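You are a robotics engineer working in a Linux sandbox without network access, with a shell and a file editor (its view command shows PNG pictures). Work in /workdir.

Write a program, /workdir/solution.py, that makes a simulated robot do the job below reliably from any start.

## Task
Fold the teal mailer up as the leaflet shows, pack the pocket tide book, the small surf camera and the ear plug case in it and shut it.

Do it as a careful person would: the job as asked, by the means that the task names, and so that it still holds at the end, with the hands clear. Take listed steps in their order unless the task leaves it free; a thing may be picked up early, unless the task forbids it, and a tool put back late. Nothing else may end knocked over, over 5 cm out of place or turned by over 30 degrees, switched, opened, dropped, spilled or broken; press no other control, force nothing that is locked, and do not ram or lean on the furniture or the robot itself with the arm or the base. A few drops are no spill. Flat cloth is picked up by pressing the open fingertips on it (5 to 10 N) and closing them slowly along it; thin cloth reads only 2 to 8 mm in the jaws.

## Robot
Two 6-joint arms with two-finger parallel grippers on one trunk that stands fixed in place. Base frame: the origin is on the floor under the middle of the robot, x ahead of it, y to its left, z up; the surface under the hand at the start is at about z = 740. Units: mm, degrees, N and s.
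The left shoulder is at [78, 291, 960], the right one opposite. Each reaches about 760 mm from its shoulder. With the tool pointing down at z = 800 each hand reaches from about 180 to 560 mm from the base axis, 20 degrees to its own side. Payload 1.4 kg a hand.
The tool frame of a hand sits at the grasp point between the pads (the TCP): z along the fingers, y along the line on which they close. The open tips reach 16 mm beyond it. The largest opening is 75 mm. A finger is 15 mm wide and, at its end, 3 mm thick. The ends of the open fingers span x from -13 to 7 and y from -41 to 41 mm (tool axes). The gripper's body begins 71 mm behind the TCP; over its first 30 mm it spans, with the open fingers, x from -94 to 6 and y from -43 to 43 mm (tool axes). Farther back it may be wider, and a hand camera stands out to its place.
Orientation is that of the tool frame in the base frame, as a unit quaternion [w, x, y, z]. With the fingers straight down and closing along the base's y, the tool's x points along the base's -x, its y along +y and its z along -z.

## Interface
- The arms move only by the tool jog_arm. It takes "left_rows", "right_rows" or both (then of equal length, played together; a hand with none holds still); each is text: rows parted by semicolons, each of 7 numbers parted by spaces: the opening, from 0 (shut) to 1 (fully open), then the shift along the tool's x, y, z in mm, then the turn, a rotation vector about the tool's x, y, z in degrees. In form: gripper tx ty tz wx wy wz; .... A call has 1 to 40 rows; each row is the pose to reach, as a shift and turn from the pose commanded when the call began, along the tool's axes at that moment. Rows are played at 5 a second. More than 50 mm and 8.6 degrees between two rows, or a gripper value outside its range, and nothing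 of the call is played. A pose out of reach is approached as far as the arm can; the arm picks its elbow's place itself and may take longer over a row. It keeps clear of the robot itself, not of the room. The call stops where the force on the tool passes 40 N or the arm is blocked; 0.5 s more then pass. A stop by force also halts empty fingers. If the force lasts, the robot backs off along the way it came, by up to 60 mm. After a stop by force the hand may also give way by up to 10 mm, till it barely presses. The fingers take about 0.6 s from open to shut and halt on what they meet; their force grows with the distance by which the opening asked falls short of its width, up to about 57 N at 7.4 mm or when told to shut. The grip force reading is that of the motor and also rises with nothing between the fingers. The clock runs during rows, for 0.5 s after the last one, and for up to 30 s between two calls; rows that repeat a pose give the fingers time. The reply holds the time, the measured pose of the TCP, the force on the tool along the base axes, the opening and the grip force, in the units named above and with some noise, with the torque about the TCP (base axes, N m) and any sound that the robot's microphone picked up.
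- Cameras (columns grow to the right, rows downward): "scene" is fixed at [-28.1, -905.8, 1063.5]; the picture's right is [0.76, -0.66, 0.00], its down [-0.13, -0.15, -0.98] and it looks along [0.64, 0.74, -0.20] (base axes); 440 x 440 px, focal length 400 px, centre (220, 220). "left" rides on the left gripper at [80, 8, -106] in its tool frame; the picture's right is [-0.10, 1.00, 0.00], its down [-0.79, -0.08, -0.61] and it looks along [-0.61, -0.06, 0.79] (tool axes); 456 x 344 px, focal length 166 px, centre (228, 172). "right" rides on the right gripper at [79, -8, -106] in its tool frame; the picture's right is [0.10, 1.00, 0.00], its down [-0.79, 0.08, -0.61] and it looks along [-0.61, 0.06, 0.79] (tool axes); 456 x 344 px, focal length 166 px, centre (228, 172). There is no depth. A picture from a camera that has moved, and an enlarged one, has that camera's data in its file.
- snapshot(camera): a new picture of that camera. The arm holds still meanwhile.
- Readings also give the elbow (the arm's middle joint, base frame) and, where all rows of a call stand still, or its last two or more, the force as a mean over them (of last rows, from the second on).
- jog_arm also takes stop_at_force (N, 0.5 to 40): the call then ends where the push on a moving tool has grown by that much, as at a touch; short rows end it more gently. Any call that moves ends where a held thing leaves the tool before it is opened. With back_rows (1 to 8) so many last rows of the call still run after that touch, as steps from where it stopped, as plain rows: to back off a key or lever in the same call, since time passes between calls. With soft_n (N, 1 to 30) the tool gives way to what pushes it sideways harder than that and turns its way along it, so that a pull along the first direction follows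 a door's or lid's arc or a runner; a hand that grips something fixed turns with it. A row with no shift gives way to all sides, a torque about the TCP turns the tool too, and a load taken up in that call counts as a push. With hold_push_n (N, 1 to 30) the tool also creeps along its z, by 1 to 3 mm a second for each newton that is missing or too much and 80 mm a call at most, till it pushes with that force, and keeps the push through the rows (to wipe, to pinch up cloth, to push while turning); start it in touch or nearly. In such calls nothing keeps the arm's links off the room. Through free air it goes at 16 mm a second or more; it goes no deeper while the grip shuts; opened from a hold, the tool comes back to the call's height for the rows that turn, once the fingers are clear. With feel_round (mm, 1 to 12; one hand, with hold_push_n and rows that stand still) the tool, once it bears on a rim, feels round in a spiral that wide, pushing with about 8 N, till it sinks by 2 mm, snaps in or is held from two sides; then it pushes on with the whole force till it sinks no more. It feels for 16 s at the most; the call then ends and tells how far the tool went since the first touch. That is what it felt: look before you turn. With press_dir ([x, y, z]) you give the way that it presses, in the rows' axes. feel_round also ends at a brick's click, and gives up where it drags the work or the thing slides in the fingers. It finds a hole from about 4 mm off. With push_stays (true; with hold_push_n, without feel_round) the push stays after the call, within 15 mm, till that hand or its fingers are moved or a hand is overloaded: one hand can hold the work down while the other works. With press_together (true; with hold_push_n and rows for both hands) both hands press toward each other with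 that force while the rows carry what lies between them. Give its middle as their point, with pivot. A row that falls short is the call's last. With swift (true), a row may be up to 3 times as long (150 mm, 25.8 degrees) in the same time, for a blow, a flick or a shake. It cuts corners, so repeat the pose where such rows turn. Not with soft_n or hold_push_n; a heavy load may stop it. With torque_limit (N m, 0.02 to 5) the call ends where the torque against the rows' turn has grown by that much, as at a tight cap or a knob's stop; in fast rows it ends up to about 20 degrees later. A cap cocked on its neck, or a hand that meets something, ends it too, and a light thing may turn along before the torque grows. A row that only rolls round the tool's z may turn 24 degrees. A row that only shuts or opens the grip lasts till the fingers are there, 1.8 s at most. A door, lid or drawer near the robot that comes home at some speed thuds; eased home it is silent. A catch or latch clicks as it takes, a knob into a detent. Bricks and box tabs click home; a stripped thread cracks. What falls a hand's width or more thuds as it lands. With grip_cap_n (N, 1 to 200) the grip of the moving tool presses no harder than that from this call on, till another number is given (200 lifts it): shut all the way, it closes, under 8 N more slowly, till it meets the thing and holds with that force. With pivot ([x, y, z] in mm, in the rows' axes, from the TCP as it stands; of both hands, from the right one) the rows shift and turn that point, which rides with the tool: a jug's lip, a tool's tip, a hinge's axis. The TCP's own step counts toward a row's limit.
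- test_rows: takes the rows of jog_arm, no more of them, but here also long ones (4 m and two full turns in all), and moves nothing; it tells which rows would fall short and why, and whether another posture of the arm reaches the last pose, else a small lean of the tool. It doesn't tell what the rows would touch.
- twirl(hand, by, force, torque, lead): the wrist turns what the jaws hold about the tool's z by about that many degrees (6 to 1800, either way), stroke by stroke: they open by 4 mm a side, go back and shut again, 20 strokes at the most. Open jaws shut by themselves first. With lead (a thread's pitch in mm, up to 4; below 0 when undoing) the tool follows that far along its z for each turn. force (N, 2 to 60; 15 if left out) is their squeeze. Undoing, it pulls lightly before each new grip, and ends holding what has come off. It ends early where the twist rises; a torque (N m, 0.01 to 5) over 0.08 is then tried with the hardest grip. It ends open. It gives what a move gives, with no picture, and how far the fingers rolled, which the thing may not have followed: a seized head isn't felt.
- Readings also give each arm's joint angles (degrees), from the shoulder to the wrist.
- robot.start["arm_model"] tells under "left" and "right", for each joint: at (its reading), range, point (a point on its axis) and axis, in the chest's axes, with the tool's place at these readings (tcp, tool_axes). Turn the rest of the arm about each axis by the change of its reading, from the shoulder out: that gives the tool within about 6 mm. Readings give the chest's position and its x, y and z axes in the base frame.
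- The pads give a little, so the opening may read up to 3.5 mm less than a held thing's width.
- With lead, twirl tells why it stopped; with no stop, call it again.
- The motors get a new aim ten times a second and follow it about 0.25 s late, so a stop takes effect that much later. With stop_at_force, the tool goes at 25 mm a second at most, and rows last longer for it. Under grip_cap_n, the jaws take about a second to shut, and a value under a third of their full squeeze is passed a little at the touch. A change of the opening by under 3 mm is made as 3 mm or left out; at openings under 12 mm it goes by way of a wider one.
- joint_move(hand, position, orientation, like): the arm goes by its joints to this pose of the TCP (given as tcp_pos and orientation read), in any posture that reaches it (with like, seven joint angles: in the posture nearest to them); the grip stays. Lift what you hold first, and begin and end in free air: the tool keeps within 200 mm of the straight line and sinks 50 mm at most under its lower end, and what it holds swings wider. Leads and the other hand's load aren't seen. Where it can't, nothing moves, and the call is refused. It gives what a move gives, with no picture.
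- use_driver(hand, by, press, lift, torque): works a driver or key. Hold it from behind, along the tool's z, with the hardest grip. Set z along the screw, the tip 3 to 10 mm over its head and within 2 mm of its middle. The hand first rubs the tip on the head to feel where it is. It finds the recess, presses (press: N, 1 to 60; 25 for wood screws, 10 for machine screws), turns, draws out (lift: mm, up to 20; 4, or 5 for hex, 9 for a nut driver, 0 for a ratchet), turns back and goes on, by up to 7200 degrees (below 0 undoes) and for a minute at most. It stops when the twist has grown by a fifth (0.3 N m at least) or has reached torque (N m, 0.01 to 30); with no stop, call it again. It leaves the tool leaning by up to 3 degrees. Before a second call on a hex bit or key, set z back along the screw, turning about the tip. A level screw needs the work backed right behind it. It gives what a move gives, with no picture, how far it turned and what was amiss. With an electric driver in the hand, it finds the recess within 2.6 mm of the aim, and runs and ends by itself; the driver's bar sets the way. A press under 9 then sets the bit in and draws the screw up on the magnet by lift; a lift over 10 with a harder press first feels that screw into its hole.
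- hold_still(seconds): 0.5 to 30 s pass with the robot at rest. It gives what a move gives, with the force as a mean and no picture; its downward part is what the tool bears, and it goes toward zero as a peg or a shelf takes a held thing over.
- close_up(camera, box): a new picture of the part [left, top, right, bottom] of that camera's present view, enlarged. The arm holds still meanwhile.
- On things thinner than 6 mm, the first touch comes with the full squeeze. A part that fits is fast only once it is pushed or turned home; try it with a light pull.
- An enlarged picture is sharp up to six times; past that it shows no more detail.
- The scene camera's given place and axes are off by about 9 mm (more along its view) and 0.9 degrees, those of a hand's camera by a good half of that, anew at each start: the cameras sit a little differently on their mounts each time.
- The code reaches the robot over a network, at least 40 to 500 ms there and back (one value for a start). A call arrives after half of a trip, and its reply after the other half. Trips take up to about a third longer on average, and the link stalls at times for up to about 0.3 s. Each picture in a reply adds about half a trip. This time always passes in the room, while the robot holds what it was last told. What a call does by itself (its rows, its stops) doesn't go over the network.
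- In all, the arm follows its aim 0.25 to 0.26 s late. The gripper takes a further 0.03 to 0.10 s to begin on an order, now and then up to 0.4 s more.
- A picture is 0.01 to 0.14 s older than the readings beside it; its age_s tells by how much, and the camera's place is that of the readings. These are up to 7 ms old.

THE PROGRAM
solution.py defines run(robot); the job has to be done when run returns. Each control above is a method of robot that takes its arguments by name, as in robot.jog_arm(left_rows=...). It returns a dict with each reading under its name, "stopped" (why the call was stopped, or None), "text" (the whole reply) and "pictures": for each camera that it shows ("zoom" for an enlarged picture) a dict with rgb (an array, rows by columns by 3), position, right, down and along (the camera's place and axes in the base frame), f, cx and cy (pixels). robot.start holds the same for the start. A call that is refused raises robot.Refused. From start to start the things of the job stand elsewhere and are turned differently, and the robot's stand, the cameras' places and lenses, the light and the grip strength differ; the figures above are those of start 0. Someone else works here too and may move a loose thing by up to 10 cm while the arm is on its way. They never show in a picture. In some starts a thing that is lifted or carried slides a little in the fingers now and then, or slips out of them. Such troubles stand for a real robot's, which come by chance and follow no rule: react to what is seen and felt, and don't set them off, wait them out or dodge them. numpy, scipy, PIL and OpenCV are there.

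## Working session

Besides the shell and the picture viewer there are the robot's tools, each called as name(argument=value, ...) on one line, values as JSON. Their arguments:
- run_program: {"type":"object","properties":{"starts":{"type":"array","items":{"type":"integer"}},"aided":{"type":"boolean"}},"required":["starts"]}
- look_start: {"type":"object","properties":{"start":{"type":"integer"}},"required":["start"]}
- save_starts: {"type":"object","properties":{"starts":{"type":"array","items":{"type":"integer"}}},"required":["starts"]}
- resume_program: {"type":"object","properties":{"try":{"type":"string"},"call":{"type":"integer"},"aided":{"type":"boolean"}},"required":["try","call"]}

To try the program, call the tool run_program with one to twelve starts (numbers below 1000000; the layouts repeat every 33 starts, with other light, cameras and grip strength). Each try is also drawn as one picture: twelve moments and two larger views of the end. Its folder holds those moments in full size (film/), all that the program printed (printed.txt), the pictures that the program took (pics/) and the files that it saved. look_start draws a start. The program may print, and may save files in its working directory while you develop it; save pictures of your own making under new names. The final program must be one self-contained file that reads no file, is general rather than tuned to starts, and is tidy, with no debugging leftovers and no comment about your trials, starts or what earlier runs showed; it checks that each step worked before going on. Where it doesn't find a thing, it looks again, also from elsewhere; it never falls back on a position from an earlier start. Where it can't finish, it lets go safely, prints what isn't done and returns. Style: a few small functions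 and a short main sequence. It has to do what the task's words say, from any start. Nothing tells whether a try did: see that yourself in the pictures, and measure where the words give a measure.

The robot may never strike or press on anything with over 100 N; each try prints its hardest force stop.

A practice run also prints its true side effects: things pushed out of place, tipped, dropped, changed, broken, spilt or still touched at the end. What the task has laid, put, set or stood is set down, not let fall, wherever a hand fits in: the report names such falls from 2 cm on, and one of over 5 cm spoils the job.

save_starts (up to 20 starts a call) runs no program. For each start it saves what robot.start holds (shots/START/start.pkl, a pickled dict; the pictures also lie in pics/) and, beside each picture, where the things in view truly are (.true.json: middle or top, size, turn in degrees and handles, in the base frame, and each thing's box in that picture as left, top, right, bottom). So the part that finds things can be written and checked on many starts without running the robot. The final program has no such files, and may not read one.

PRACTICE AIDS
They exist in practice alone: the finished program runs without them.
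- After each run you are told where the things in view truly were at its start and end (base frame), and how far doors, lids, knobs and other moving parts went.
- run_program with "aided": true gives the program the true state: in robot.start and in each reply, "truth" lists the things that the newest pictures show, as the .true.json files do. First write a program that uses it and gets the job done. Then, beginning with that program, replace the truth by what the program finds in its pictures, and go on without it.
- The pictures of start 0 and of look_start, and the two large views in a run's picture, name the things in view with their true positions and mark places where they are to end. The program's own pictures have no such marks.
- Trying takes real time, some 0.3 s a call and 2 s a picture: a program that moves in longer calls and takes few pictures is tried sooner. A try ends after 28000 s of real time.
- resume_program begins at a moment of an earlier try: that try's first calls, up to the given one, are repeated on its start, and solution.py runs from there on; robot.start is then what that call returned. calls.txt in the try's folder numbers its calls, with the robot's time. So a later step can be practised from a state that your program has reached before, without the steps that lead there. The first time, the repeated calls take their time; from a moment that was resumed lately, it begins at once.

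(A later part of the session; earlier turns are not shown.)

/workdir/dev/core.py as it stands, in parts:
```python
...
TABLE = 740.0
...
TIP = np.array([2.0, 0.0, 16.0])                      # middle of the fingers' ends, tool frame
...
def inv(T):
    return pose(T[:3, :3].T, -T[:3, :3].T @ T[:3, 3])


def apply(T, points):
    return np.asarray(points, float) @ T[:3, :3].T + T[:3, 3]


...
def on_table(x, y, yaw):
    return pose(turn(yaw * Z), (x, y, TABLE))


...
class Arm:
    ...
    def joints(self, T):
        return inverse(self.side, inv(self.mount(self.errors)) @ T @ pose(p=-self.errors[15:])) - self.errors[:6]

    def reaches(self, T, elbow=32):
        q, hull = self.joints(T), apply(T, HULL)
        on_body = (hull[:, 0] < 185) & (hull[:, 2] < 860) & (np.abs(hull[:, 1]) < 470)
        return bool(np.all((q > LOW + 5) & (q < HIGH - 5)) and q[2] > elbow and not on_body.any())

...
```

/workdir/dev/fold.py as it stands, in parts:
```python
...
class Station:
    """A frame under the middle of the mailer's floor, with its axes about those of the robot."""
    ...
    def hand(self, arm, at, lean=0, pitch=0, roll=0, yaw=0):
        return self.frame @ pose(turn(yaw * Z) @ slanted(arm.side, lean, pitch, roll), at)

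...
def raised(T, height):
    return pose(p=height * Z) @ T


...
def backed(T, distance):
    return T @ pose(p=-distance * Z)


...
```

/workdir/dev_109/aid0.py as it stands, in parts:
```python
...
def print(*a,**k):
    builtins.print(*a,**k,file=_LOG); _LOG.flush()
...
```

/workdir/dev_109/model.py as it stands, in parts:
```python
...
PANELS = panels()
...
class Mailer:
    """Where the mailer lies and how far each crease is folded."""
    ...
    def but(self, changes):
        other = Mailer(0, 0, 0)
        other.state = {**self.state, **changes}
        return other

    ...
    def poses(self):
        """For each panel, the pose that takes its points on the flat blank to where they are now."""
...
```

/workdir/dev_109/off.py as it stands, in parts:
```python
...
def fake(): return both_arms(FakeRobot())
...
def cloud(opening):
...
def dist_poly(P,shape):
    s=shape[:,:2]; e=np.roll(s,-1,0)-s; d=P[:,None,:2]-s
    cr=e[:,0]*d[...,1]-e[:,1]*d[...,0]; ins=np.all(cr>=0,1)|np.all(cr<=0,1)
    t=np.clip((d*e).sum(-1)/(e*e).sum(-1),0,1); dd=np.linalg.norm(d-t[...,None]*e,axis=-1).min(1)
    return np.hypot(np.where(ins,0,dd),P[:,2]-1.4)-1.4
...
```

```bash
cd /workdir; cat dev/t29.py dev/t30.py
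```

```text
from off import *
L=[(666,-300,-110),(662,-266,-115),(586,-389,-123),(645,-439,-102),(717,-240,-107),(696,-321,-96),(626,-488,-94),(747,-201,-97)]
def board(l):
    F=on_table(l[0],l[1],l[2]+90); u,v=np.meshgrid(np.linspace(0,1,40),np.linspace(-210,210,60))
    return apply(F,np.c_[-96.5+193*u.ravel(),v.ravel(),265*u.ravel()])
B=[board(l) for l in L]
rob,(l,r)=dry(); Arm.jump=lambda self,T,s=0: Arm.plan(self,[T],0); Arm.wait=lambda *a:None; Arm.follow=lambda self,*w,**k: Arm.plan(self,w,0)
def rep(name):
    out=[]
    for arm,T,o in rob.log:
        if arm is r:
            w=apply(T,-TIP-(44,0,166.3)); d=[np.linalg.norm(b-w,axis=1).min()-105 for b in B]; h=[np.linalg.norm(b[:,None]-apply(T,HULL),axis=2).min() for b in B]
            out.append((min(d),int(np.argmin(d)),min(h),T[:3,3].round()))
    o=min(out,key=lambda x:x[0]); print(name,'wrist %.0f (L%d) hull %.0f'%(o[0],o[1],min(x[2] for x in out)),o[3]); rob.log.clear()
def t(name,f,*a):
    try: f(*a)
    except Exception as e: print(name,'ERR',e)
    rep(name)
A=Station(Mailer(410,90,0)); S=Station(Mailer(437,93,-90)); S2=Station(Mailer(450,90,-90))
t('overview',overview,r)
t('break',break_front,l,r,A); t('back',fold_back,l,r,A,0); t('front',fold_front,r,l,A,13)
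t('ear-',fold_ear,r,S,-1,151); t('ear+',fold_ear,r,S,1,159); t('erect+',erect,r,S,1); t('erect+8',erect,r,S.shifted(16*X),1); t('erect-',erect,r,S,-1)
t('side',raise_side,r,S); t('roll',roll_wall,r,S2); t('tuck',fold_tuck,r,S2,138); t('wing',fold_wing,r,S2,156)
t('view',lambda:(r.jump(side_point(r,Mailer(450,90,-90))),r.jump(raised(side_point(r,Mailer(450,90,-90)),80))))
t('shut',shut_lid,r,S2,0,75)
for lean,pitch,roll,shift in ((50, 0, 85, (20, 20, 130)), (65, 15, 0, (-50, 90, 100)),(15, 0, 100, (0, 40, 140))):
    t('cal',r.jump,pose(slanted(-1,lean,pitch,roll),vec(470,-40,740)+vec(*shift)*(1,-1,1)))
for x,y in ((452,97),(452,78),(470,80),(440,120)):
    rob.log.clear(); fold_tuck(r,Station(Mailer(x,y,-92)),138); print(x,y,*[r.joints(T).round() for _,T,_ in rob.log[:3]+rob.log[12:13]])
from ov import *
import off
D=[]
for d in sorted(glob.glob('/workdir/runs/10[5-9]*')+glob.glob('/workdir/runs/11*')):
    try: r=Run(d.split('/')[-1])
    except Exception: continue
    D+=[(r.view(x['views'][0]),x) for x in r.records if x['kind']=='item' and x['name']=='camera']
print(len(D),[t for t in pickle.load(open(d+'/things.pkl','rb')) if 'camera' in t['name']])
res=[]
off.note=lambda *a: res.append(a[2][0] if a[2] is not None else 99)
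hc=off.has_colour
for lim in (0.33,0.42,0.5):
    def h(name,rgb,wood):
        red, green, blue = np.moveaxis(np.nan_to_num(rgb / wood, nan=1), -1, 0)
        return (red < lim) & (green < lim*1.27) & (green < 1.7 * red + 0.02)
    off.has_colour=h
    for size in ((58,40,24),(58,40,20),(56,38,20),(55,37,22),(54,36,20)):
        off.SIZES['camera']=size; res.clear(); E=[]
        for v,x in D[::2]:
            p=off.locate('camera',v,x['fit'],x['wood'])
            if p is not None: E.append(np.r_[p[:2]-x['fit'][:2],wrap(2*(p[2]-x['true'][2]))/2])
        E=np.array(E); print(lim,size,'res %.1f max %.1f'%(np.median(res),max(res)),len(E),E.mean(0),np.abs(E).max(0))
```

```bash
cd /workdir/dev; cat vis.py; grep -n "def slanted" -A8 *.py | head -12
```

```text
# ---------------------------------------------------------------- seeing

WHOLE, UPPER = (0, 0, 456, 344), (114, 0, 342, 172)     # parts of a hand camera's view; the upper is free of the hand


def camera_pose(picture):
    return pose(np.array([picture["right"], picture["down"], picture["along"]]).T, picture["position"])


class View:
    """A picture and the place from which it was taken."""

    def __init__(self, picture, at):
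        self.rgb = np.array(picture["rgb"], np.float32)
        self.f, self.centre, self.at = picture["f"], vec(picture["cx"], picture["cy"]) - 0.5, at

    def pixels(self, points, at=None):
        local = apply(inv(self.at if at is None else at), points)
        return self.centre + self.f * local[..., :2] / np.maximum(local[..., 2:], 1e-3)

    def colours(self, pixels):
        """Colours at a 2-D array of pixels; NaN outside of the picture and on the hand."""
        pixels = np.clip(pixels, -9, 9999).astype(np.float32)
        return cv2.remap(self.rgb, pixels[..., 0], pixels[..., 1], cv2.INTER_LINEAR, borderValue=(np.nan,) * 3)

    def on_plane(self, pixel, z):
        ray = self.at[:3, :3] @ vec(*(pixel - self.centre) / self.f, 1)
        return self.at[:3, 3] + ray * (z - self.at[2, 3]) / ray[2]


def look(arm, part=WHOLE):
    """What a hand's camera sees, with the hand itself blanked out."""
    if part == WHOLE:
        reply = arm.robot.snapshot(camera=arm.name)
    else:
        reply = arm.robot.close_up(camera=arm.name, box=list(part))
    picture = reply["pictures"][arm.name if part == WHOLE else "zoom"]
    q = inverse(arm.side, camera_pose(picture) @ inv(arm.stated))
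    view = View(picture, arm.camera(q))
    view.arm, view.q = arm, q
    finger = vec((8, -3, 3), (-6, -3, 3), (8, 6, 3), (-6, 6, 3), (10, -3, -78), (-95, -3, -78), (10, 28, -78), (10, 20, -50))
    palm = [(x, y, -75) for x, y in ((12, -64), (12, 64), (-400, -300), (-400, 300))]
    for shape in (palm, *[(finger + Y * arm.width / 2) * (1, side, 1) for side in (1, -1)]):
        cv2.fillConvexPoly(view.rgb, cv2.convexHull(view.pixels(shape, arm.lens).astype(np.int32)), (np.nan,) * 3)
    return view if keep(view, reply) else view


def tealness(rgb):
    return (rgb[..., 1] - rgb[..., 0]) / (rgb[..., 1] + rgb[..., 0] + 20)


def sight_fingers(arm, zooms):
    """Set the camera's place on the hand by where the ends of the open fingers show in enlarged pictures."""
    view = View(zooms[0], arm.stated)
    light = cv2.GaussianBlur(np.max([np.asarray(zoom["rgb"], np.float32).max(2) for zoom in zooms], 0), (0, 0), 1)
    labels = cv2.connectedComponents((light < 0.6 * np.percentile(light, 5) + 0.4 * np.median(light)).astype(np.uint8))[1]
    ends, found = vec((4.5, -38.4, 0), (4.5, 38.4, 0)), []
    for half in np.array_split(labels[-1], 2):
        rows, columns = np.nonzero(labels == np.bincount(half[half > 0], minlength=1).argmax())
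        found.append((columns[rows <= rows.min() + 1].mean(), rows.min()))
    fit = least_squares(lambda shift: (view.pixels(ends + shift) - found).ravel(), np.zeros(3))
    note("sight", fit.x, fit.fun)
    if np.linalg.norm(fit.x) > 26 or np.abs(fit.fun).max() > 5:
        raise Trouble(f"the {arm.name} camera does not show its fingers")
    arm.lens = pose(p=-fit.x) @ arm.stated


def depth(eye, points, mailer):
    """How far behind each point the line of sight through it first meets the mailer."""
    first = np.full(len(points), np.inf)
    for name, T in mailer.poses().items():
        shape, start, ends = PANELS[name][3], apply(inv(T), eye), apply(inv(T), points)
        share = (BOARD / 2 * (1 + np.sign(start[2])) - start[2]) / (ends[:, 2] - start[2] + 1e-9)
        at = start[:2] + share[:, None] * (ends[:, :2] - start[:2])
        sides = np.roll(shape, -1, 0)[:, :2] - shape[:, :2]
        cross = sides[:, 0] * (at[:, None, 1] - shape[:, 1]) - sides[:, 1] * (at[:, None, 0] - shape[:, 0])
        first = np.where((share > 0) & (np.all(cross >= 0, 1) | np.all(cross <= 0, 1)), np.minimum(first, share), first)
    return (first - 1) * np.linalg.norm(points - eye, axis=1)


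def trace(view, mailer, span):
    """Match the panels' edges to borders of teal at most span pixels off.

    For each rim point: its place on the face in view, the border's pixel and normal, and the evidence (-1 to 1)."""
    eye = view.at[:3, 3]
    points, above = rim(mailer, np.array([RIM, RIM + Z]))
    face = RIM + np.sign(np.sum((above - points) * (eye - points), 1))[:, None] * Z * BOARD / 2
    pixels, along, within = view.pixels(rim(mailer, np.array([face, face + np.cross(RIM_OUT, Z), face - 4 * RIM_OUT])))
    normals = (along - pixels)[:, ::-1] * (1, -1)
    normals *= np.sign(np.sum(normals * (pixels - within), 1))[:, None] / (np.linalg.norm(normals, axis=1, keepdims=True) + 1e-9)
    width = max(int(span * 0.7), 4)
    steps = np.arange(-2 * span - width, 2 * span + width) / 2 + 0.25
    colours = view.colours(pixels[:, None] + steps[:, None] * normals[:, None])
    before, beyond = depth(eye, np.concatenate(rim(mailer, np.array([face - RIM_OUT, face + 5 * RIM_OUT]))), mailer).reshape(2, -1)
    seen = ~np.isnan(colours).any((1, 2)) & (before > -3) & (beyond > 8)
    means = np.lib.stride_tricks.sliding_window_view(np.nan_to_num(colours), width, 1).mean(-1)
    inner, outer = means[:, :-width], means[:, width:]
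    offsets = np.arange(-2 * span, 2 * span + 1) / 2
    drop = np.clip((tealness(inner) - tealness(outer) - 0.08) / 0.1, 0, 1) * (tealness(inner) > 0.08)
    step = np.maximum((inner - outer) @ vec(-1, 1, 0), 0) * drop
    best = (step * (1 - 0.7 * (offsets / span) ** 2)).argmax(1)
    peak = np.maximum(step - 0.7 * step[np.arange(len(best)), best, None], 0) * (np.abs(offsets - offsets[best, None]) <= width / 2)
    offset = peak @ offsets / (peak.sum(1) + 1e-9)
    evidence = drop[np.arange(len(best)), best] * (1 - (offset / span) ** 2) - (tealness(inner).max(1) < 0.08)
    return face, pixels + offset[:, None] * normals, normals, evidence * seen


def misses(view, mailer, traced, at):
    """By how many pixels the edges miss the borders that they were matched to."""
    face, found, normals, evidence = traced
    return np.sum((view.pixels(rim(mailer, face), at) - found) * normals, 1)[evidence > 0.2]


def place_camera(view, mailer):
    """Find where the camera truly is by the mailer's edges; tell whether they then fit well."""
    for span in (24, 14, 8, 5, 3):
        traced = trace(view, mailer, span)
        if np.sum(traced[3] > 0.2) < 60:
            return False
        fit = least_squares(lambda x: misses(view, mailer, traced, view.at @ small(x)), np.zeros(6), loss="cauchy", f_scale=span / 6)
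        view.at = view.at @ small(fit.x)
    return np.mean(np.abs(fit.fun) < 1) > 0.55 and np.sum(traced[3] < -0.5) < 0.15 * len(fit.fun)


def refine(views, mailer, creases, spans):
    """Fit the mailer's place and these creases to the nearest borders, letting each camera shift a little."""
    names, told = ["x", "y", "yaw", *creases], [view.at for view in views]
    start = np.r_[[mailer[name] for name in names], np.zeros(6 * len(views))]
    spread, x = np.r_[[15] * len(names), [2, 2, 2, 0.3, 0.3, 0.3] * len(views)], 0 * start

    def settle(x):
        for view, at, by in zip(views, told, x[len(names):].reshape(-1, 6)):
            view.at = at @ small(by)
        return mailer.but(dict(zip(names, start + x)))

    def misfit(x):
        moved = settle(x)
        miss = np.concatenate([misses(view, moved, traced, view.at) for view, traced in zip(views, traces)])
        return np.r_[x / spread, np.arctan(miss / 2) * 0.6]

    for span in spans:
        traces = [trace(view, settle(x), span) for view in views]
        x = least_squares(misfit, x, x_scale=spread, max_nfev=10).x
    return settle(x)


def agreement(views, mailer, span=5):
    return sum(trace(view, mailer, span)[3].sum() for view in views)


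def cover(views, mailer):
    """By how many pixels the teal outweighs the rest within the mailer's silhouette."""
    shapes, total = mailer.shapes().values(), 0
    for view in views:
        mask = np.zeros(view.teal.shape, np.uint8)
        for shape in shapes:
            cv2.fillConvexPoly(mask, (np.clip(view.pixels(shape), -3000, 3000) * 8).astype(np.int32), 1, shift=4)
        total += 4 * view.teal[mask > 0].sum()
    return total


def climb(views, mailer, names, steps):
    """Change these of the mailer's measures, by ever smaller steps, while its silhouette fits better."""
    best = cover(views, mailer)
    for step in steps:
        before = -np.inf
        while best > before + 50:
            before = best
            for name in names:
                for change in vec(step, -step) * (1 if name in ("x", "y") else 0.5):
                    moved = mailer.but({name: mailer[name] + change})
                    score = cover(views, moved)
                    if score > best + 15:
                        best, mailer = score, moved
                        break
    return mailer


def scan(views, mailer, name):
    """The angle of a crease, over its whole range, that fits best."""
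    trials = [mailer.but({name: angle}) for angle in range(-20, 130 if "ear" in name[0] or name[0] == "wing" else 101, 3)]
    return max(trials, key=lambda m: cover(views, m) / 40 + agreement(views, m) - abs(m[name] - mailer[name]) / 50)


def fit_mailer(views, before, expected):
    """The mailer's place and the angles of the creases that were to change to the expected ones."""
    place, creases = ["x", "y", "yaw"], list(expected)
    for view in views:
        view.teal = np.nan_to_num(np.clip((tealness(view.rgb[::2, ::2]) - 0.06) / 0.06, -1, 1))
    starts, fits = [before.but(expected)] + [before] * bool(creases), []
    if not any(starts[0][name] for name in CREASES):
        starts.append(find_blank(views) or before)
    for start in starts:
        mailer = climb(views, start, place, (32, 16, 8))
        for name in creases:
            mailer = max((mailer.but({name: angle}) for angle in (mailer[name], *range(0, 91, 15))), key=lambda m: cover(views, m) // 500)
        fits.append(climb(views, mailer, place + creases, (8, 4, 2)))
    mailer = max(fits, key=lambda m: cover(views, m) + 300 * (m is fits[0]))
    own = [climb([view], mailer, place[:2], (4, 2, 1)) for view in views]
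    mailer = mailer.but({name: np.mean([each[name] for each in own]) for name in place[:2]})
    for view, each in zip(views, own):
        view.at = mailer.frame @ inv(each.frame) @ view.at
    mailer = refine(views, mailer, [], (6,))
    for name in creases:
        mailer = scan(views, mailer, name)
    return refine(views, mailer, creases, (6, 4))


def table_map(views, feature, z, step):
    """Mean of a colour feature over the views, on a grid at height z: rows along x from 100, columns along y from -700."""
    grid = np.stack(np.meshgrid(np.arange(100, 850, step), np.arange(-700, 900, step), [z], indexing="ij"), -1)[:, :, 0]
    colours = np.array([view.colours(view.pixels(grid)) for view in views])
    seen = ~np.isnan(colours[..., 0])
    return (np.sum(feature(np.nan_to_num(colours)) * seen, 0) / (seen.sum(0) + 0.1)).astype(np.float32)


def find_blank(views, step=5):
    """The flat blank's place: where its shape best covers what is teal."""
    teal = table_map(views, lambda rgb: np.clip((tealness(rgb) - 0.06) / 0.08, -1, 1), TABLE + BOARD, step)
    teal, best = np.pad(teal, 64), (-np.inf,)
    for yaw in range(-180, 180, 4):
        stencil = np.zeros((129, 129), np.uint8)
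        for shape in Mailer(0, 0, yaw).shapes().values():
            cv2.fillConvexPoly(stencil, np.round(shape[:, 1::-1] / step + 64).astype(np.int32), 1)
        stencil = 2.0 * stencil - cv2.dilate(stencil, np.ones((9, 9)))
        _, score, _, (column, row) = cv2.minMaxLoc(cv2.matchTemplate(teal, stencil.astype(np.float32), cv2.TM_CCORR))
        best = max(best, (score / np.abs(stencil).sum(), 100 + row * step, column * step - 700, yaw))
    return Mailer(*best[1:]) if best[0] > 0.25 else None


def calibrate(arms, views, mailer):
    """Fit both arms' errors and the blank's place to views whose cameras were placed by the blank."""
    spread = vec(*[3] * 6, 3, 3, 3, 0.7, 0.7, 0.7, 0.5, 0.5, 0.5, 3, 3, 4)

    def misfit(x):
        blank, both = on_table(*x[:3]) @ inv(mailer.frame), x[3:].reshape(2, -1)
        rest = list(both / spread)
        for view in views:
            errors = both[arms.index(view.arm)]
            miss = inv(blank @ view.at @ inv(pose(turn(errors[12:15])) @ view.arm.lens)) @ view.arm.true_pose(view.q, errors)
            rest += [miss[:3, 3] / 1.2, turn_of(miss[:3, :3]) / 0.4]
        return np.concatenate(rest)

    fit = least_squares(misfit, np.r_[mailer["x"], mailer["y"], mailer["yaw"], arms[0].errors, arms[1].errors], loss="soft_l1", f_scale=1.5)
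    for arm, errors in zip(arms, fit.x[3:].reshape(2, -1)):
        arm.errors = errors
        arm.aim = arm.at
    note("calibration", len(views), fit.x[3:21], fit.x[21:], fit.fun[36:].reshape(-1, 6).std(0) * [1.2, 1.2, 1.2, .4, .4, .4])
    return Mailer(*fit.x[:3])
survey.py:1:def slanted(side, lean, pitch=0, roll=0):
survey.py-2-    """Fingers down, leaning in from the arm's own side, tipped forward by pitch and rolled."""
survey.py-3-    return turn(-side * lean * X) @ turn(-pitch * Y) @ turn(-side * roll * Z) @ FLIP
survey.py-4-
survey.py-5-
survey.py-6-def park(arm):
survey.py-7-    T = pose(slanted(arm.side, 0, 5), (270, 380 * arm.side, 975))
survey.py-8-    if np.abs(arm.aim - T).max() > 0.1:
survey.py-9-        arm.jump(T, 0.5)
```

```bash
cd /workdir/dev; cat > t31.py <<'E'
from off import *
L=[(666,-300,-110),(662,-266,-115),(586,-389,-123),(645,-439,-102),(717,-240,-107),(696,-321,-96),(626,-488,-94),(747,-201,-97)]
def board(l):
    F=on_table(l[0],l[1],l[2]+90); u,v=np.meshgrid(np.linspace(0,1,40),np.linspace(-210,210,60))
    return apply(F,np.c_[-96.5+193*u.ravel(),v.ravel(),265*u.ravel()])
B=[board(l) for l in L]
l,r=fake()
def dmin(T,m,names,skip=8):
    C=cloud(0); C=C[C[:,2]<-skip]; P=apply(T,C); ps=m.poses()
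    return [dist_poly(apply(inv(ps[n]),P),PANELS[n][3]).min() for n in names], P[:,2].min()-TABLE
for z,lean,lat,pf,x0 in ((45,63,76,lambda x:0,115),(45,63,76,lambda x:(x-73)/3,115),(36,70,76,lambda x:(x-73)/3,105),(36,72,76,lambda x:(x-66)/3,100),(34,74,76,lambda x:(x-60)/3,100),(36,74,70,lambda x:(x-60)/3,100),(38,76,76,lambda x:(x-60)/3,100),(32,70,78,lambda x:(x-60)/3,100)):
    S=Station(Mailer(440,93,-90)); res=[]
    for outer in (0,38):
      w=[];o=[];tb=[];st=[];ok=True
      for ba in (66,75,85,92):
        m=Mailer(440,93,-90).but({'front':85,'back':ba,('back ear',1):92,('front ear',1):92,('outer',1):outer})
        touchx=54+z/np.tan(np.radians(ba))+6
        start=S.hand(r,(x0,-lat,z),lean,pf(x0))
        way=[raised(backed(start,90),20),backed(start,70),backed(start,45),backed(start,20)]+[S.hand(r,(x,-lat,z),lean,pf(x)) for x in np.linspace(x0,touchx,5)]
        for T in way:
            ok&=r.reaches(T)
            d,t=dmin(T,m,[('wing',1),('outer',1),('inner',1),'back']); w.append(d[0]); o.append(min(d[1:3])); tb.append(t)
            wr=apply(T,-TIP-(44,0,166.3)); st.append(min(np.linalg.norm(b-wr,axis=1).min()-105 for b in B))
      res.append('outer%d: wing %.0f side %.0f table %.0f stand %.0f %s'%(outer,min(w),min(o),min(tb),min(st),ok))
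    print(z,lean,lat,x0,'p%.0f'%pf(x0),*res,r.joints(start).round(),sep=' | ')
E
python3 t31.py; grep -h "t8[0-9][0-9]\|t7[6-9][0-9]" ../runs/111_start30/log.txt | sed -E 's/ +/ /g' | cut -c1-130 | head -50
```

```text
45 | 63 | 76 | 115 | p0 | outer0: wing -1 side 40 table 43 stand -24 True | outer38: wing -1 side -1 table 43 stand -24 True | [16. 83. 34. 35. 31. 32.]
45 | 63 | 76 | 115 | p14 | outer0: wing -1 side 42 table 39 stand 9 True | outer38: wing -1 side -1 table 39 stand 9 True | [17. 65. 75. -8. 41. 48.]
36 | 70 | 76 | 105 | p11 | outer0: wing 4 side 23 table 20 stand -15 True | outer38: wing 4 side -1 table 20 stand -15 True | [ 16.  70.  75. -17.  33.  53.]
36 | 72 | 76 | 100 | p11 | outer0: wing 7 side 18 table 19 stand -16 True | outer38: wing 7 side -1 table 19 stand -16 True | [ 16.  70.  79. -24.  32.  56.]
34 | 74 | 76 | 100 | p13 | outer0: wing 11 side 13 table 14 stand -16 True | outer38: wing 11 side -1 table 14 stand -16 True | [ 16.  70.  82. -32.  33.  61.]
36 | 74 | 70 | 100 | p13 | outer0: wing 5 side 15 table 16 stand -12 True | outer38: wing 5 side -1 table 16 stand -12 True | [ 16.  70.  81. -32.  34.  62.]
38 | 76 | 76 | 100 | p13 | outer0: wing 11 side 14 table 15 stand -20 True | outer38: wing 11 side -1 table 15 stand -20 True | [ 16.  71.  82. -36.  32.  64.]
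32 | 70 | 78 | 100 | p13 | outer0: wing 8 side 17 table 18 stand -7 True | outer38: wing 8 side -1 table 18 stand -7 True | [ 16.  68.  81. -24.  35.  55.]
.t761 r[345.7 17.6 784.4] e[-1.2 -1.4 -0.6] F[-2. -2. 2.] w0 H[-2. 1. 20.]
.t765 r[369.5 16.5 784.8] e[-9.3 -1.9 -0.2] F[-6. -4. 4.] w0 H[-2. 1. 19.] fr92
.t767 r[316.6 -56.1 824. ] e[-1.1 0.7 0.1] F[ 2. 2. -4.] w0 H[-2. 1. 20.] fr84
.t770 r[ 269.3 -377.5 970.9] e[-0.7 2.5 -4.1] F[ 1. 1. -2.] w0 H[-2. 1. 21.]
.t772 l[427.7 104.8 844.2] e[ 1.3 -0.8 0.2] F[ 0. 1. -2.] w0 ba91 tu-1 Rw8
.t774 l[369.4 285.7 890.5] e[-0.3 1.1 0.5] F[ 2. -1. -1.] w0
.t777 l[ 380.4 129.3 1009.3] e[-0.9 -1.1 1.3] F[-3. 2. -3.] w0
.t780 l[430.8 284. 946.6] e[-0.4 0.6 -3.4] F[1. 0. 0.] w0
.t783 l[431.4 284.4 867.2] e[ 0.2 1. -2.8] F[1. 1. 2.] w0
.t784 l[432.7 283.5 951.2] e[1.5 0.2 1.2] F[-0. -0. -2.] w0
.t787 l[270.6 380.4 970.6] e[ 0.6 0.4 -4.4] F[ 0. 1. -1.] w0
.t790 r[ 377.3 61.3 1012.3] e[-4. 4.9 4.3] F[-3. -3. -2.] w0
.t794 r[432.1 -95.7 946.4] e[ 0.9 0.9 -3.6] F[ 3. 1. -0.] w0
.t796 r[431.9 -97.2 865.6] e[ 0.7 -0.5 -4.4] F[-0. 0. 2.] w0
.t798 r[432. -97.6 950.9] e[ 0.7 -0.9 0.9] F[ 1. 1. -2.] w0
.t801 r[ 269.8 -378.9 970.6] e[-0.2 1.1 -4.4] F[ 0. 0. -1.] w0
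OK folding the right ears t801
.t812 l[374.8 288. 894.6] e[2.1 2.6 4.6] F[0. 0. 3.] w0
.t814 l[426.1 105.4 781. ] e[-2.1 -0.6 -3. ] F[ 3. -0. 1.] w0
.t816 l[424.1 105.5 751.3] e[-4.1 -0.5 -2.7] F[-0. 0. 2.] w0
.t818 l[420.5 108.1 743.5] e[-7.7 2.1 -0.5] F[-2. 0. 20.] w0
.t822 r[ 432.1 -123.5 786.6] e[ 1.2 -0.4 2.5] F[-3. -0. -0.] w0 H[-3. 1. 21.]
.t823 r[ 428.2 -124.2 752.3] e[-2.7 -1.1 -1.8] F[-3. -1. 1.] w30 H[-2. 1. 21.]
.t825 r[ 427.7 -125.1 744.1] e[-3.2 -2. 0. ] F[-2. -1. 8.] w30 H[-2. 1. 20.]
.t827 r[ 429.7 -109.5 746.1] e[-1.4 4.6 5.8] F[-3. -8. 6.] w31 H[-2. 2. 20.]
.t831 r[438.4 -95.1 771.5] e[ 3.1 23.4 21.7] F[ 1. -1. 2.] w30 H[-3. 1. 21.] Ro8 Rt8 Ri7
.t834 r[ 434.6 -103.6 759.9] e[0.9 0.1 1.6] F[-2. 1. 2.] w30 H[-2. 2. 21.] Ro6 Rt4 Ri4
.t838 r[433.8 15.6 871.7] e[-2.1 3.8 0.1] F[-3. -2. 0.] w30 H[-3. 1. 20.] ba70 Rw24 Ro88 Rt6
.t841 r[ 430.2 -152.6 810.1] e[-1.5 -0.1 -3.3] F[-3. 1. 1.] w30 H[-2. 2. 21.] Ro35 Rt0 Ri0
.t844 r[ 273.4 -378.2 974.1] e[ 3.4 1.8 -0.9] F[2. 1. 1.] w30 H[-3. 1. 21.] li-1
.t846 l[428.8 105.7 842.7] e[ 0.6 -0.3 -1.3] F[ 0. -0. -2.] w0 M(449 98 -90 t0)
.t848 l[372.4 286.3 889.6] e[-0.3 0.8 -0.4] F[ 1. -1. -2.] w0
.t851 l[ 382.2 129.2 1009.2] e[-0.7 -1.5 1.2] F[-3. 1. -2.] w0
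.t854 l[271.8 380.6 975.7] e[1.8 0.6 0.7] F[ 1. -0. 2.] w0
.t857 r[ 379.9 60.9 1012.6] e[-3. 4.2 4.6] F[-4. -3. -2.] w30
.t860 r[ 270.6 -381.5 975. ] e[ 0.6 -1.5 -0. ] F[3. 0. 3.] w30
OK folding the right outer wall t860
.t866 r[369.1 -96.7 896. ] e[ 4.5 -0.7 6. ] F[ 1. -0. 2.] w30
.t868 r[428.7 81.9 781.7] e[-0. 1.3 -2.3] F[1. 1. 2.] w0
.t870 r[427.8 81.8 752. ] e[-1. 1.3 -2. ] F[-0. -1. 2.] w0
.t872 r[423.4 79.9 743.5] e[-5.3 -0.7 -0.5] F[-1. 0. 17.] w0
.t876 l[443.4 311.4 786.6] e[0.8 2.2 2.5] F[-2. 0. 0.] w0 H[-0. 1. 18.]
.t877 l[440.4 310.3 753.6] e[-2.2 1.1 -0.6] F[-2. -0. 1.] w30 H[ 0. 1. 16.]
.t879 l[440.7 310.8 744.9] e[-1.9 1.5 0.8] F[-2. 0. 8.] w30 H[-1. 1. 18.]
.t881 l[441.4 297.6 745.6] e[-1. -2.6 4.6] F[1. 8. 8.] w31 H[-1. -0. 18.]
.t885 l[442.5 284.9 762.4] e[ -4.3 -19.5 11.9] F[0. 3. 3.] w30 H[ 0. 1. 18.] Lo6 Lt7 Li7
.t888 l[444.9 286.5 761.5] e[ 0.4 -3.3 2.5] F[-3. -1. -0.] w30 H[ 0. -0. 18.] Lt4 Li4
.t892 l[438.6 170.9 872.7] e[-2.4 -3.3 1.2] F[ 4. 2. -2.] w30 H[ 0. 0. 17.] Lo88 Lt7 Li7
.t895 l[445. 338.9 812.2] e[ 0.2 0.3 -1.2] F[-4. -2. 1.] w30 H[ 0. -1. 18.] Lo36 Lt0 Li0
.t898 l[268.8 379.8 973.8] e[-1.2 -0.2 -1.2] F[2. 2. 2.] w30 H[-1. -1. 17.]
```

```bash
cd /workdir/dev; cat > t32.py <<'E'
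import glob,re,sys
for d in sorted(sum((glob.glob('/workdir/runs/%s_*'%n) for n in sys.argv[1:]),[])):
    st=0; out={}
    for l in open(d+'/log.txt'):
        if l.startswith('.stage'): st=int(l.split()[1]); continue
        if 6<=st<=14 and l.startswith('.t'):
            w=re.findall(r' ((?:[LR]w|ba|li)-?\d+)',l)
            if st<9: w=[x for x in w if 'w' in x]
            if w: out.setdefault(st,[]).extend(w)
    print(d.split('/')[-1],' '.join('[%d] %s'%(k,' '.join(v[:12])) for k,v in out.items()))
E
python3 t32.py 105 109 111 113
```

```text
105_start11 [9] ba76 ba91 [10] ba66 ba68 ba92 ba91 [12] ba87 [13] ba86 ba88
105_start13 
105_start17 [9] ba84 ba72 ba92 ba89 [10] ba65 ba92 li-2 ba89 [13] ba87 li-0 [14] ba89
105_start20 [9] ba75 ba91 li-2 [10] ba66 ba92 ba90 [12] ba88 [13] ba86 li-0 ba88
105_start21 [9] ba85 ba75 ba92 ba90 [10] ba64 ba67 ba92 ba90 [12] ba88 [13] ba86 ba88
105_start6 [9] ba90 ba79 ba91 li-3 li-1 [10] ba89 ba68 ba70 ba92 ba90 [12] ba87 [14] ba89
105_start8 [9] ba86 ba67 ba92 ba87 [10] ba61 ba31 ba28 ba40 ba24 Rw-4 ba57 li-7 Rw-28 ba38 Rw-13 li-2
105_start9 [9] ba87 ba80 ba91 [10] ba89 ba86 ba91 ba67 ba70 ba92 ba90 [12] ba87 [14] ba89
109_start13 [9] ba87 ba69 ba92 ba88 [10] ba65 ba92 li-2 ba88 [13] ba86 ba88
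109_start23 [9] ba86 ba78 ba93 [10] ba91 ba69 ba92 li-2 [11] ba91 ba89 [12] ba86 [13] ba88 li-1
109_start24 [9] ba87 ba71 ba89 [10] ba63 ba66 ba92 ba88 [12] ba87 [14] ba89
109_start25 [9] ba75 ba70 ba92 li-2 ba90 ba74 ba92 ba91 [10] ba68 ba92 [11] ba90 ba88 [12] ba87 [13] li-1 [14] ba89
109_start26 [6] Rw-2 [9] ba89 ba76 ba91 li-2 [10] ba92 ba65 ba67 ba92 Rw1 ba90 Rw5 [11] ba79 [13] li-1 ba81 ba83 ba88
109_start27 [9] ba88 ba75 ba88 [10] ba92 ba64 ba67 ba92 ba90 [11] ba89 [12] ba87 [14] ba89
109_start28 [9] ba90 ba77 ba92 li-3 li-1 [10] ba68 ba92 [11] ba90 [12] ba87 [14] ba89
109_start8 [9] ba87 ba68 ba91 ba87 [10] ba64 ba92 ba88 [13] ba86 ba88
111_start29 [9] ba76 ba94 li-4 ba91 li-1 ba84 ba76 ba92 ba91 ba76 ba93 ba91 [10] ba68 ba92 [11] ba90 [12] ba87 [14] ba88
111_start30 [9] ba89 ba78 ba91 [10] ba70 ba92 li-2 ba91 Rw8 [11] ba70 Rw24 li-1 [13] ba68 li1 ba72 ba70 ba64 ba71 ba66 Lw-2 ba69 ba72 ba74 ba77
111_start31 [9] ba90 ba76 ba92 li-2 ba90 [10] ba66 ba92 ba91 Rw7 [11] ba78 Rw10 [13] ba80 ba82 li-1 ba86 [14] ba88 ba86 Rw20 ba88 Rw11 ba89
111_start32 [9] ba89 ba75 ba91 ba90 [10] ba68 ba92 ba90 [11] ba88 [13] ba87 [14] ba89
111_start66 [9] ba87 ba72 ba92 ba88 [10] ba66 ba92 ba89 [12] ba85 [13] ba88
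111_start67 [9] ba89 ba71 ba92 li-2 ba88 [10] ba91 ba62 ba65 ba92 ba88 [12] ba86 [13] ba88 [14] li-1
111_start69 [9] ba73 ba68 ba92 li-3 ba90 li-1 ba69 ba92 ba90 [10] ba64 ba66 ba92 ba90 [11] ba87 [14] ba89
111_start71 [9] ba88 ba77 ba88 li-2 [10] ba64 ba68 ba93 ba91 [11] ba88 [13] ba86 li-0 ba88
113_start29 [9] ba89 ba76 ba92 ba91 [10] ba68 Rw-4 ba85 li-2 Rw-9 ba83 Rw-1
```

```bash
cd /workdir/dev; cat > t31.py <<'E'
from off import *
import itertools
L=[(666,-300,-110),(662,-266,-115),(586,-389,-123),(645,-439,-102),(717,-240,-107),(696,-321,-96),(626,-488,-94),(747,-201,-97)]
def board(l):
    F=on_table(l[0],l[1],l[2]+90); u,v=np.meshgrid(np.linspace(0,1,40),np.linspace(-210,210,60))
    return apply(F,np.c_[-96.5+193*u.ravel(),v.ravel(),265*u.ravel()])
B=[board(l) for l in L]
l,r=fake(); C=cloud(0); C=C[C[:,2]<-6]
def dmin(T,m,names):
    P=apply(T,C); ps=m.poses()
    return [dist_poly(apply(inv(ps[n]),P),PANELS[n][3]).min() for n in names], P[:,2].min()-TABLE
S=Station(Mailer(440,93,-90))
for z,lean,lat,p0,x0,roll in [(z,lean,78,p0,x0,roll) for z,lean in ((32,68),(28,66),(26,62),(30,72),(24,58)) for p0,x0 in ((16,95),(24,92)) for roll in (0,)]+[(30,66,78,16,95,20),(30,66,78,16,95,-20)]:
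      pf=lambda x: p0*(x-58)/(x0-58)
      w=[];o=[];tb=[];st=[];ok=True
      for ba in (62,75,90):
        m=Mailer(440,93,-90).but({'front':85,'back':ba,('back ear',1):92,('front ear',1):92})
        touchx=54+z/np.tan(np.radians(ba))+6
        start=S.hand(r,(x0,-lat,z),lean,p0,roll)
        way=[raised(backed(start,90),20),backed(start,70),backed(start,45),backed(start,20)]+[S.hand(r,(x,-lat,z),lean,pf(x),roll) for x in np.linspace(x0,touchx,4)]
        w.append(99)
        for T in way:
            ok&=r.reaches(T)
            d,t=dmin(T,m,[('wing',1),('outer',1),('inner',1)]); w[-1]=min(w[-1],d[0]); o.append(min(d[1:3])); tb.append(t)
            wr=apply(T,-TIP-(44,0,166.3)); st.append(min(np.linalg.norm(b-wr,axis=1).min()-105 for b in B))
      print(z,lean,lat,x0,'p%.0f r%d'%(p0,roll),'wing',np.round(w),'side %.0f table %.0f stand %.0f %s'%(min(o),min(tb),min(st),ok),r.joints(start).round())
E
python3 t31.py
```

```text
32 68 78 95 p16 r0 wing [9. 5. 8.] side 20 table 21 stand 1 True [ 17.  65.  87. -27.  39.  55.]
32 68 78 92 p24 r0 wing [11.  7.  3.] side 17 table 19 stand 3 True [ 18.  62.  97. -41.  47.  61.]
28 66 78 95 p16 r0 wing [6. 5. 7.] side 19 table 20 stand 3 True [ 17.  65.  86. -24.  41.  53.]
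28 66 78 92 p24 r0 wing [9. 6. 3.] side 16 table 18 stand 4 True [ 18.  62.  96. -38.  48.  59.]
26 62 78 95 p16 r0 wing [1. 1. 2.] side 23 table 24 stand 11 True [ 18.  63.  85. -17.  44.  49.]
26 62 78 92 p24 r0 wing [ 4.  1. -0.] side 19 table 22 stand 12 True [ 19.  60.  96. -32.  51.  55.]
30 72 78 95 p16 r0 wing [13. 13. 15.] side 12 table 13 stand -8 True [ 16.  68.  87. -35.  37.  60.]
30 72 78 92 p24 r0 wing [15. 14. 10.] side 10 table 11 stand -7 True [ 18.  65.  97. -48.  45.  65.]
24 58 78 95 p16 r0 wing [-1. -0. -1.] side 22 table 24 stand 18 True [ 18.  62.  83. -11.  47.  46.]
24 58 78 92 p24 r0 wing [-1. -1. -1.] side 22 table 23 stand 20 True [ 20.  58.  95. -26.  54.  52.]
30 66 78 95 p16 r20 wing [-1. -1.  5.] side 6 table 9 stand 17 True [ 18.  62.  87. -23.  41.  34.]
30 66 78 95 p16 r-20 wing [10.  5. 16.] side 20 table -4 stand -4 True [ 16.  66.  86. -25.  40.  73.]
```

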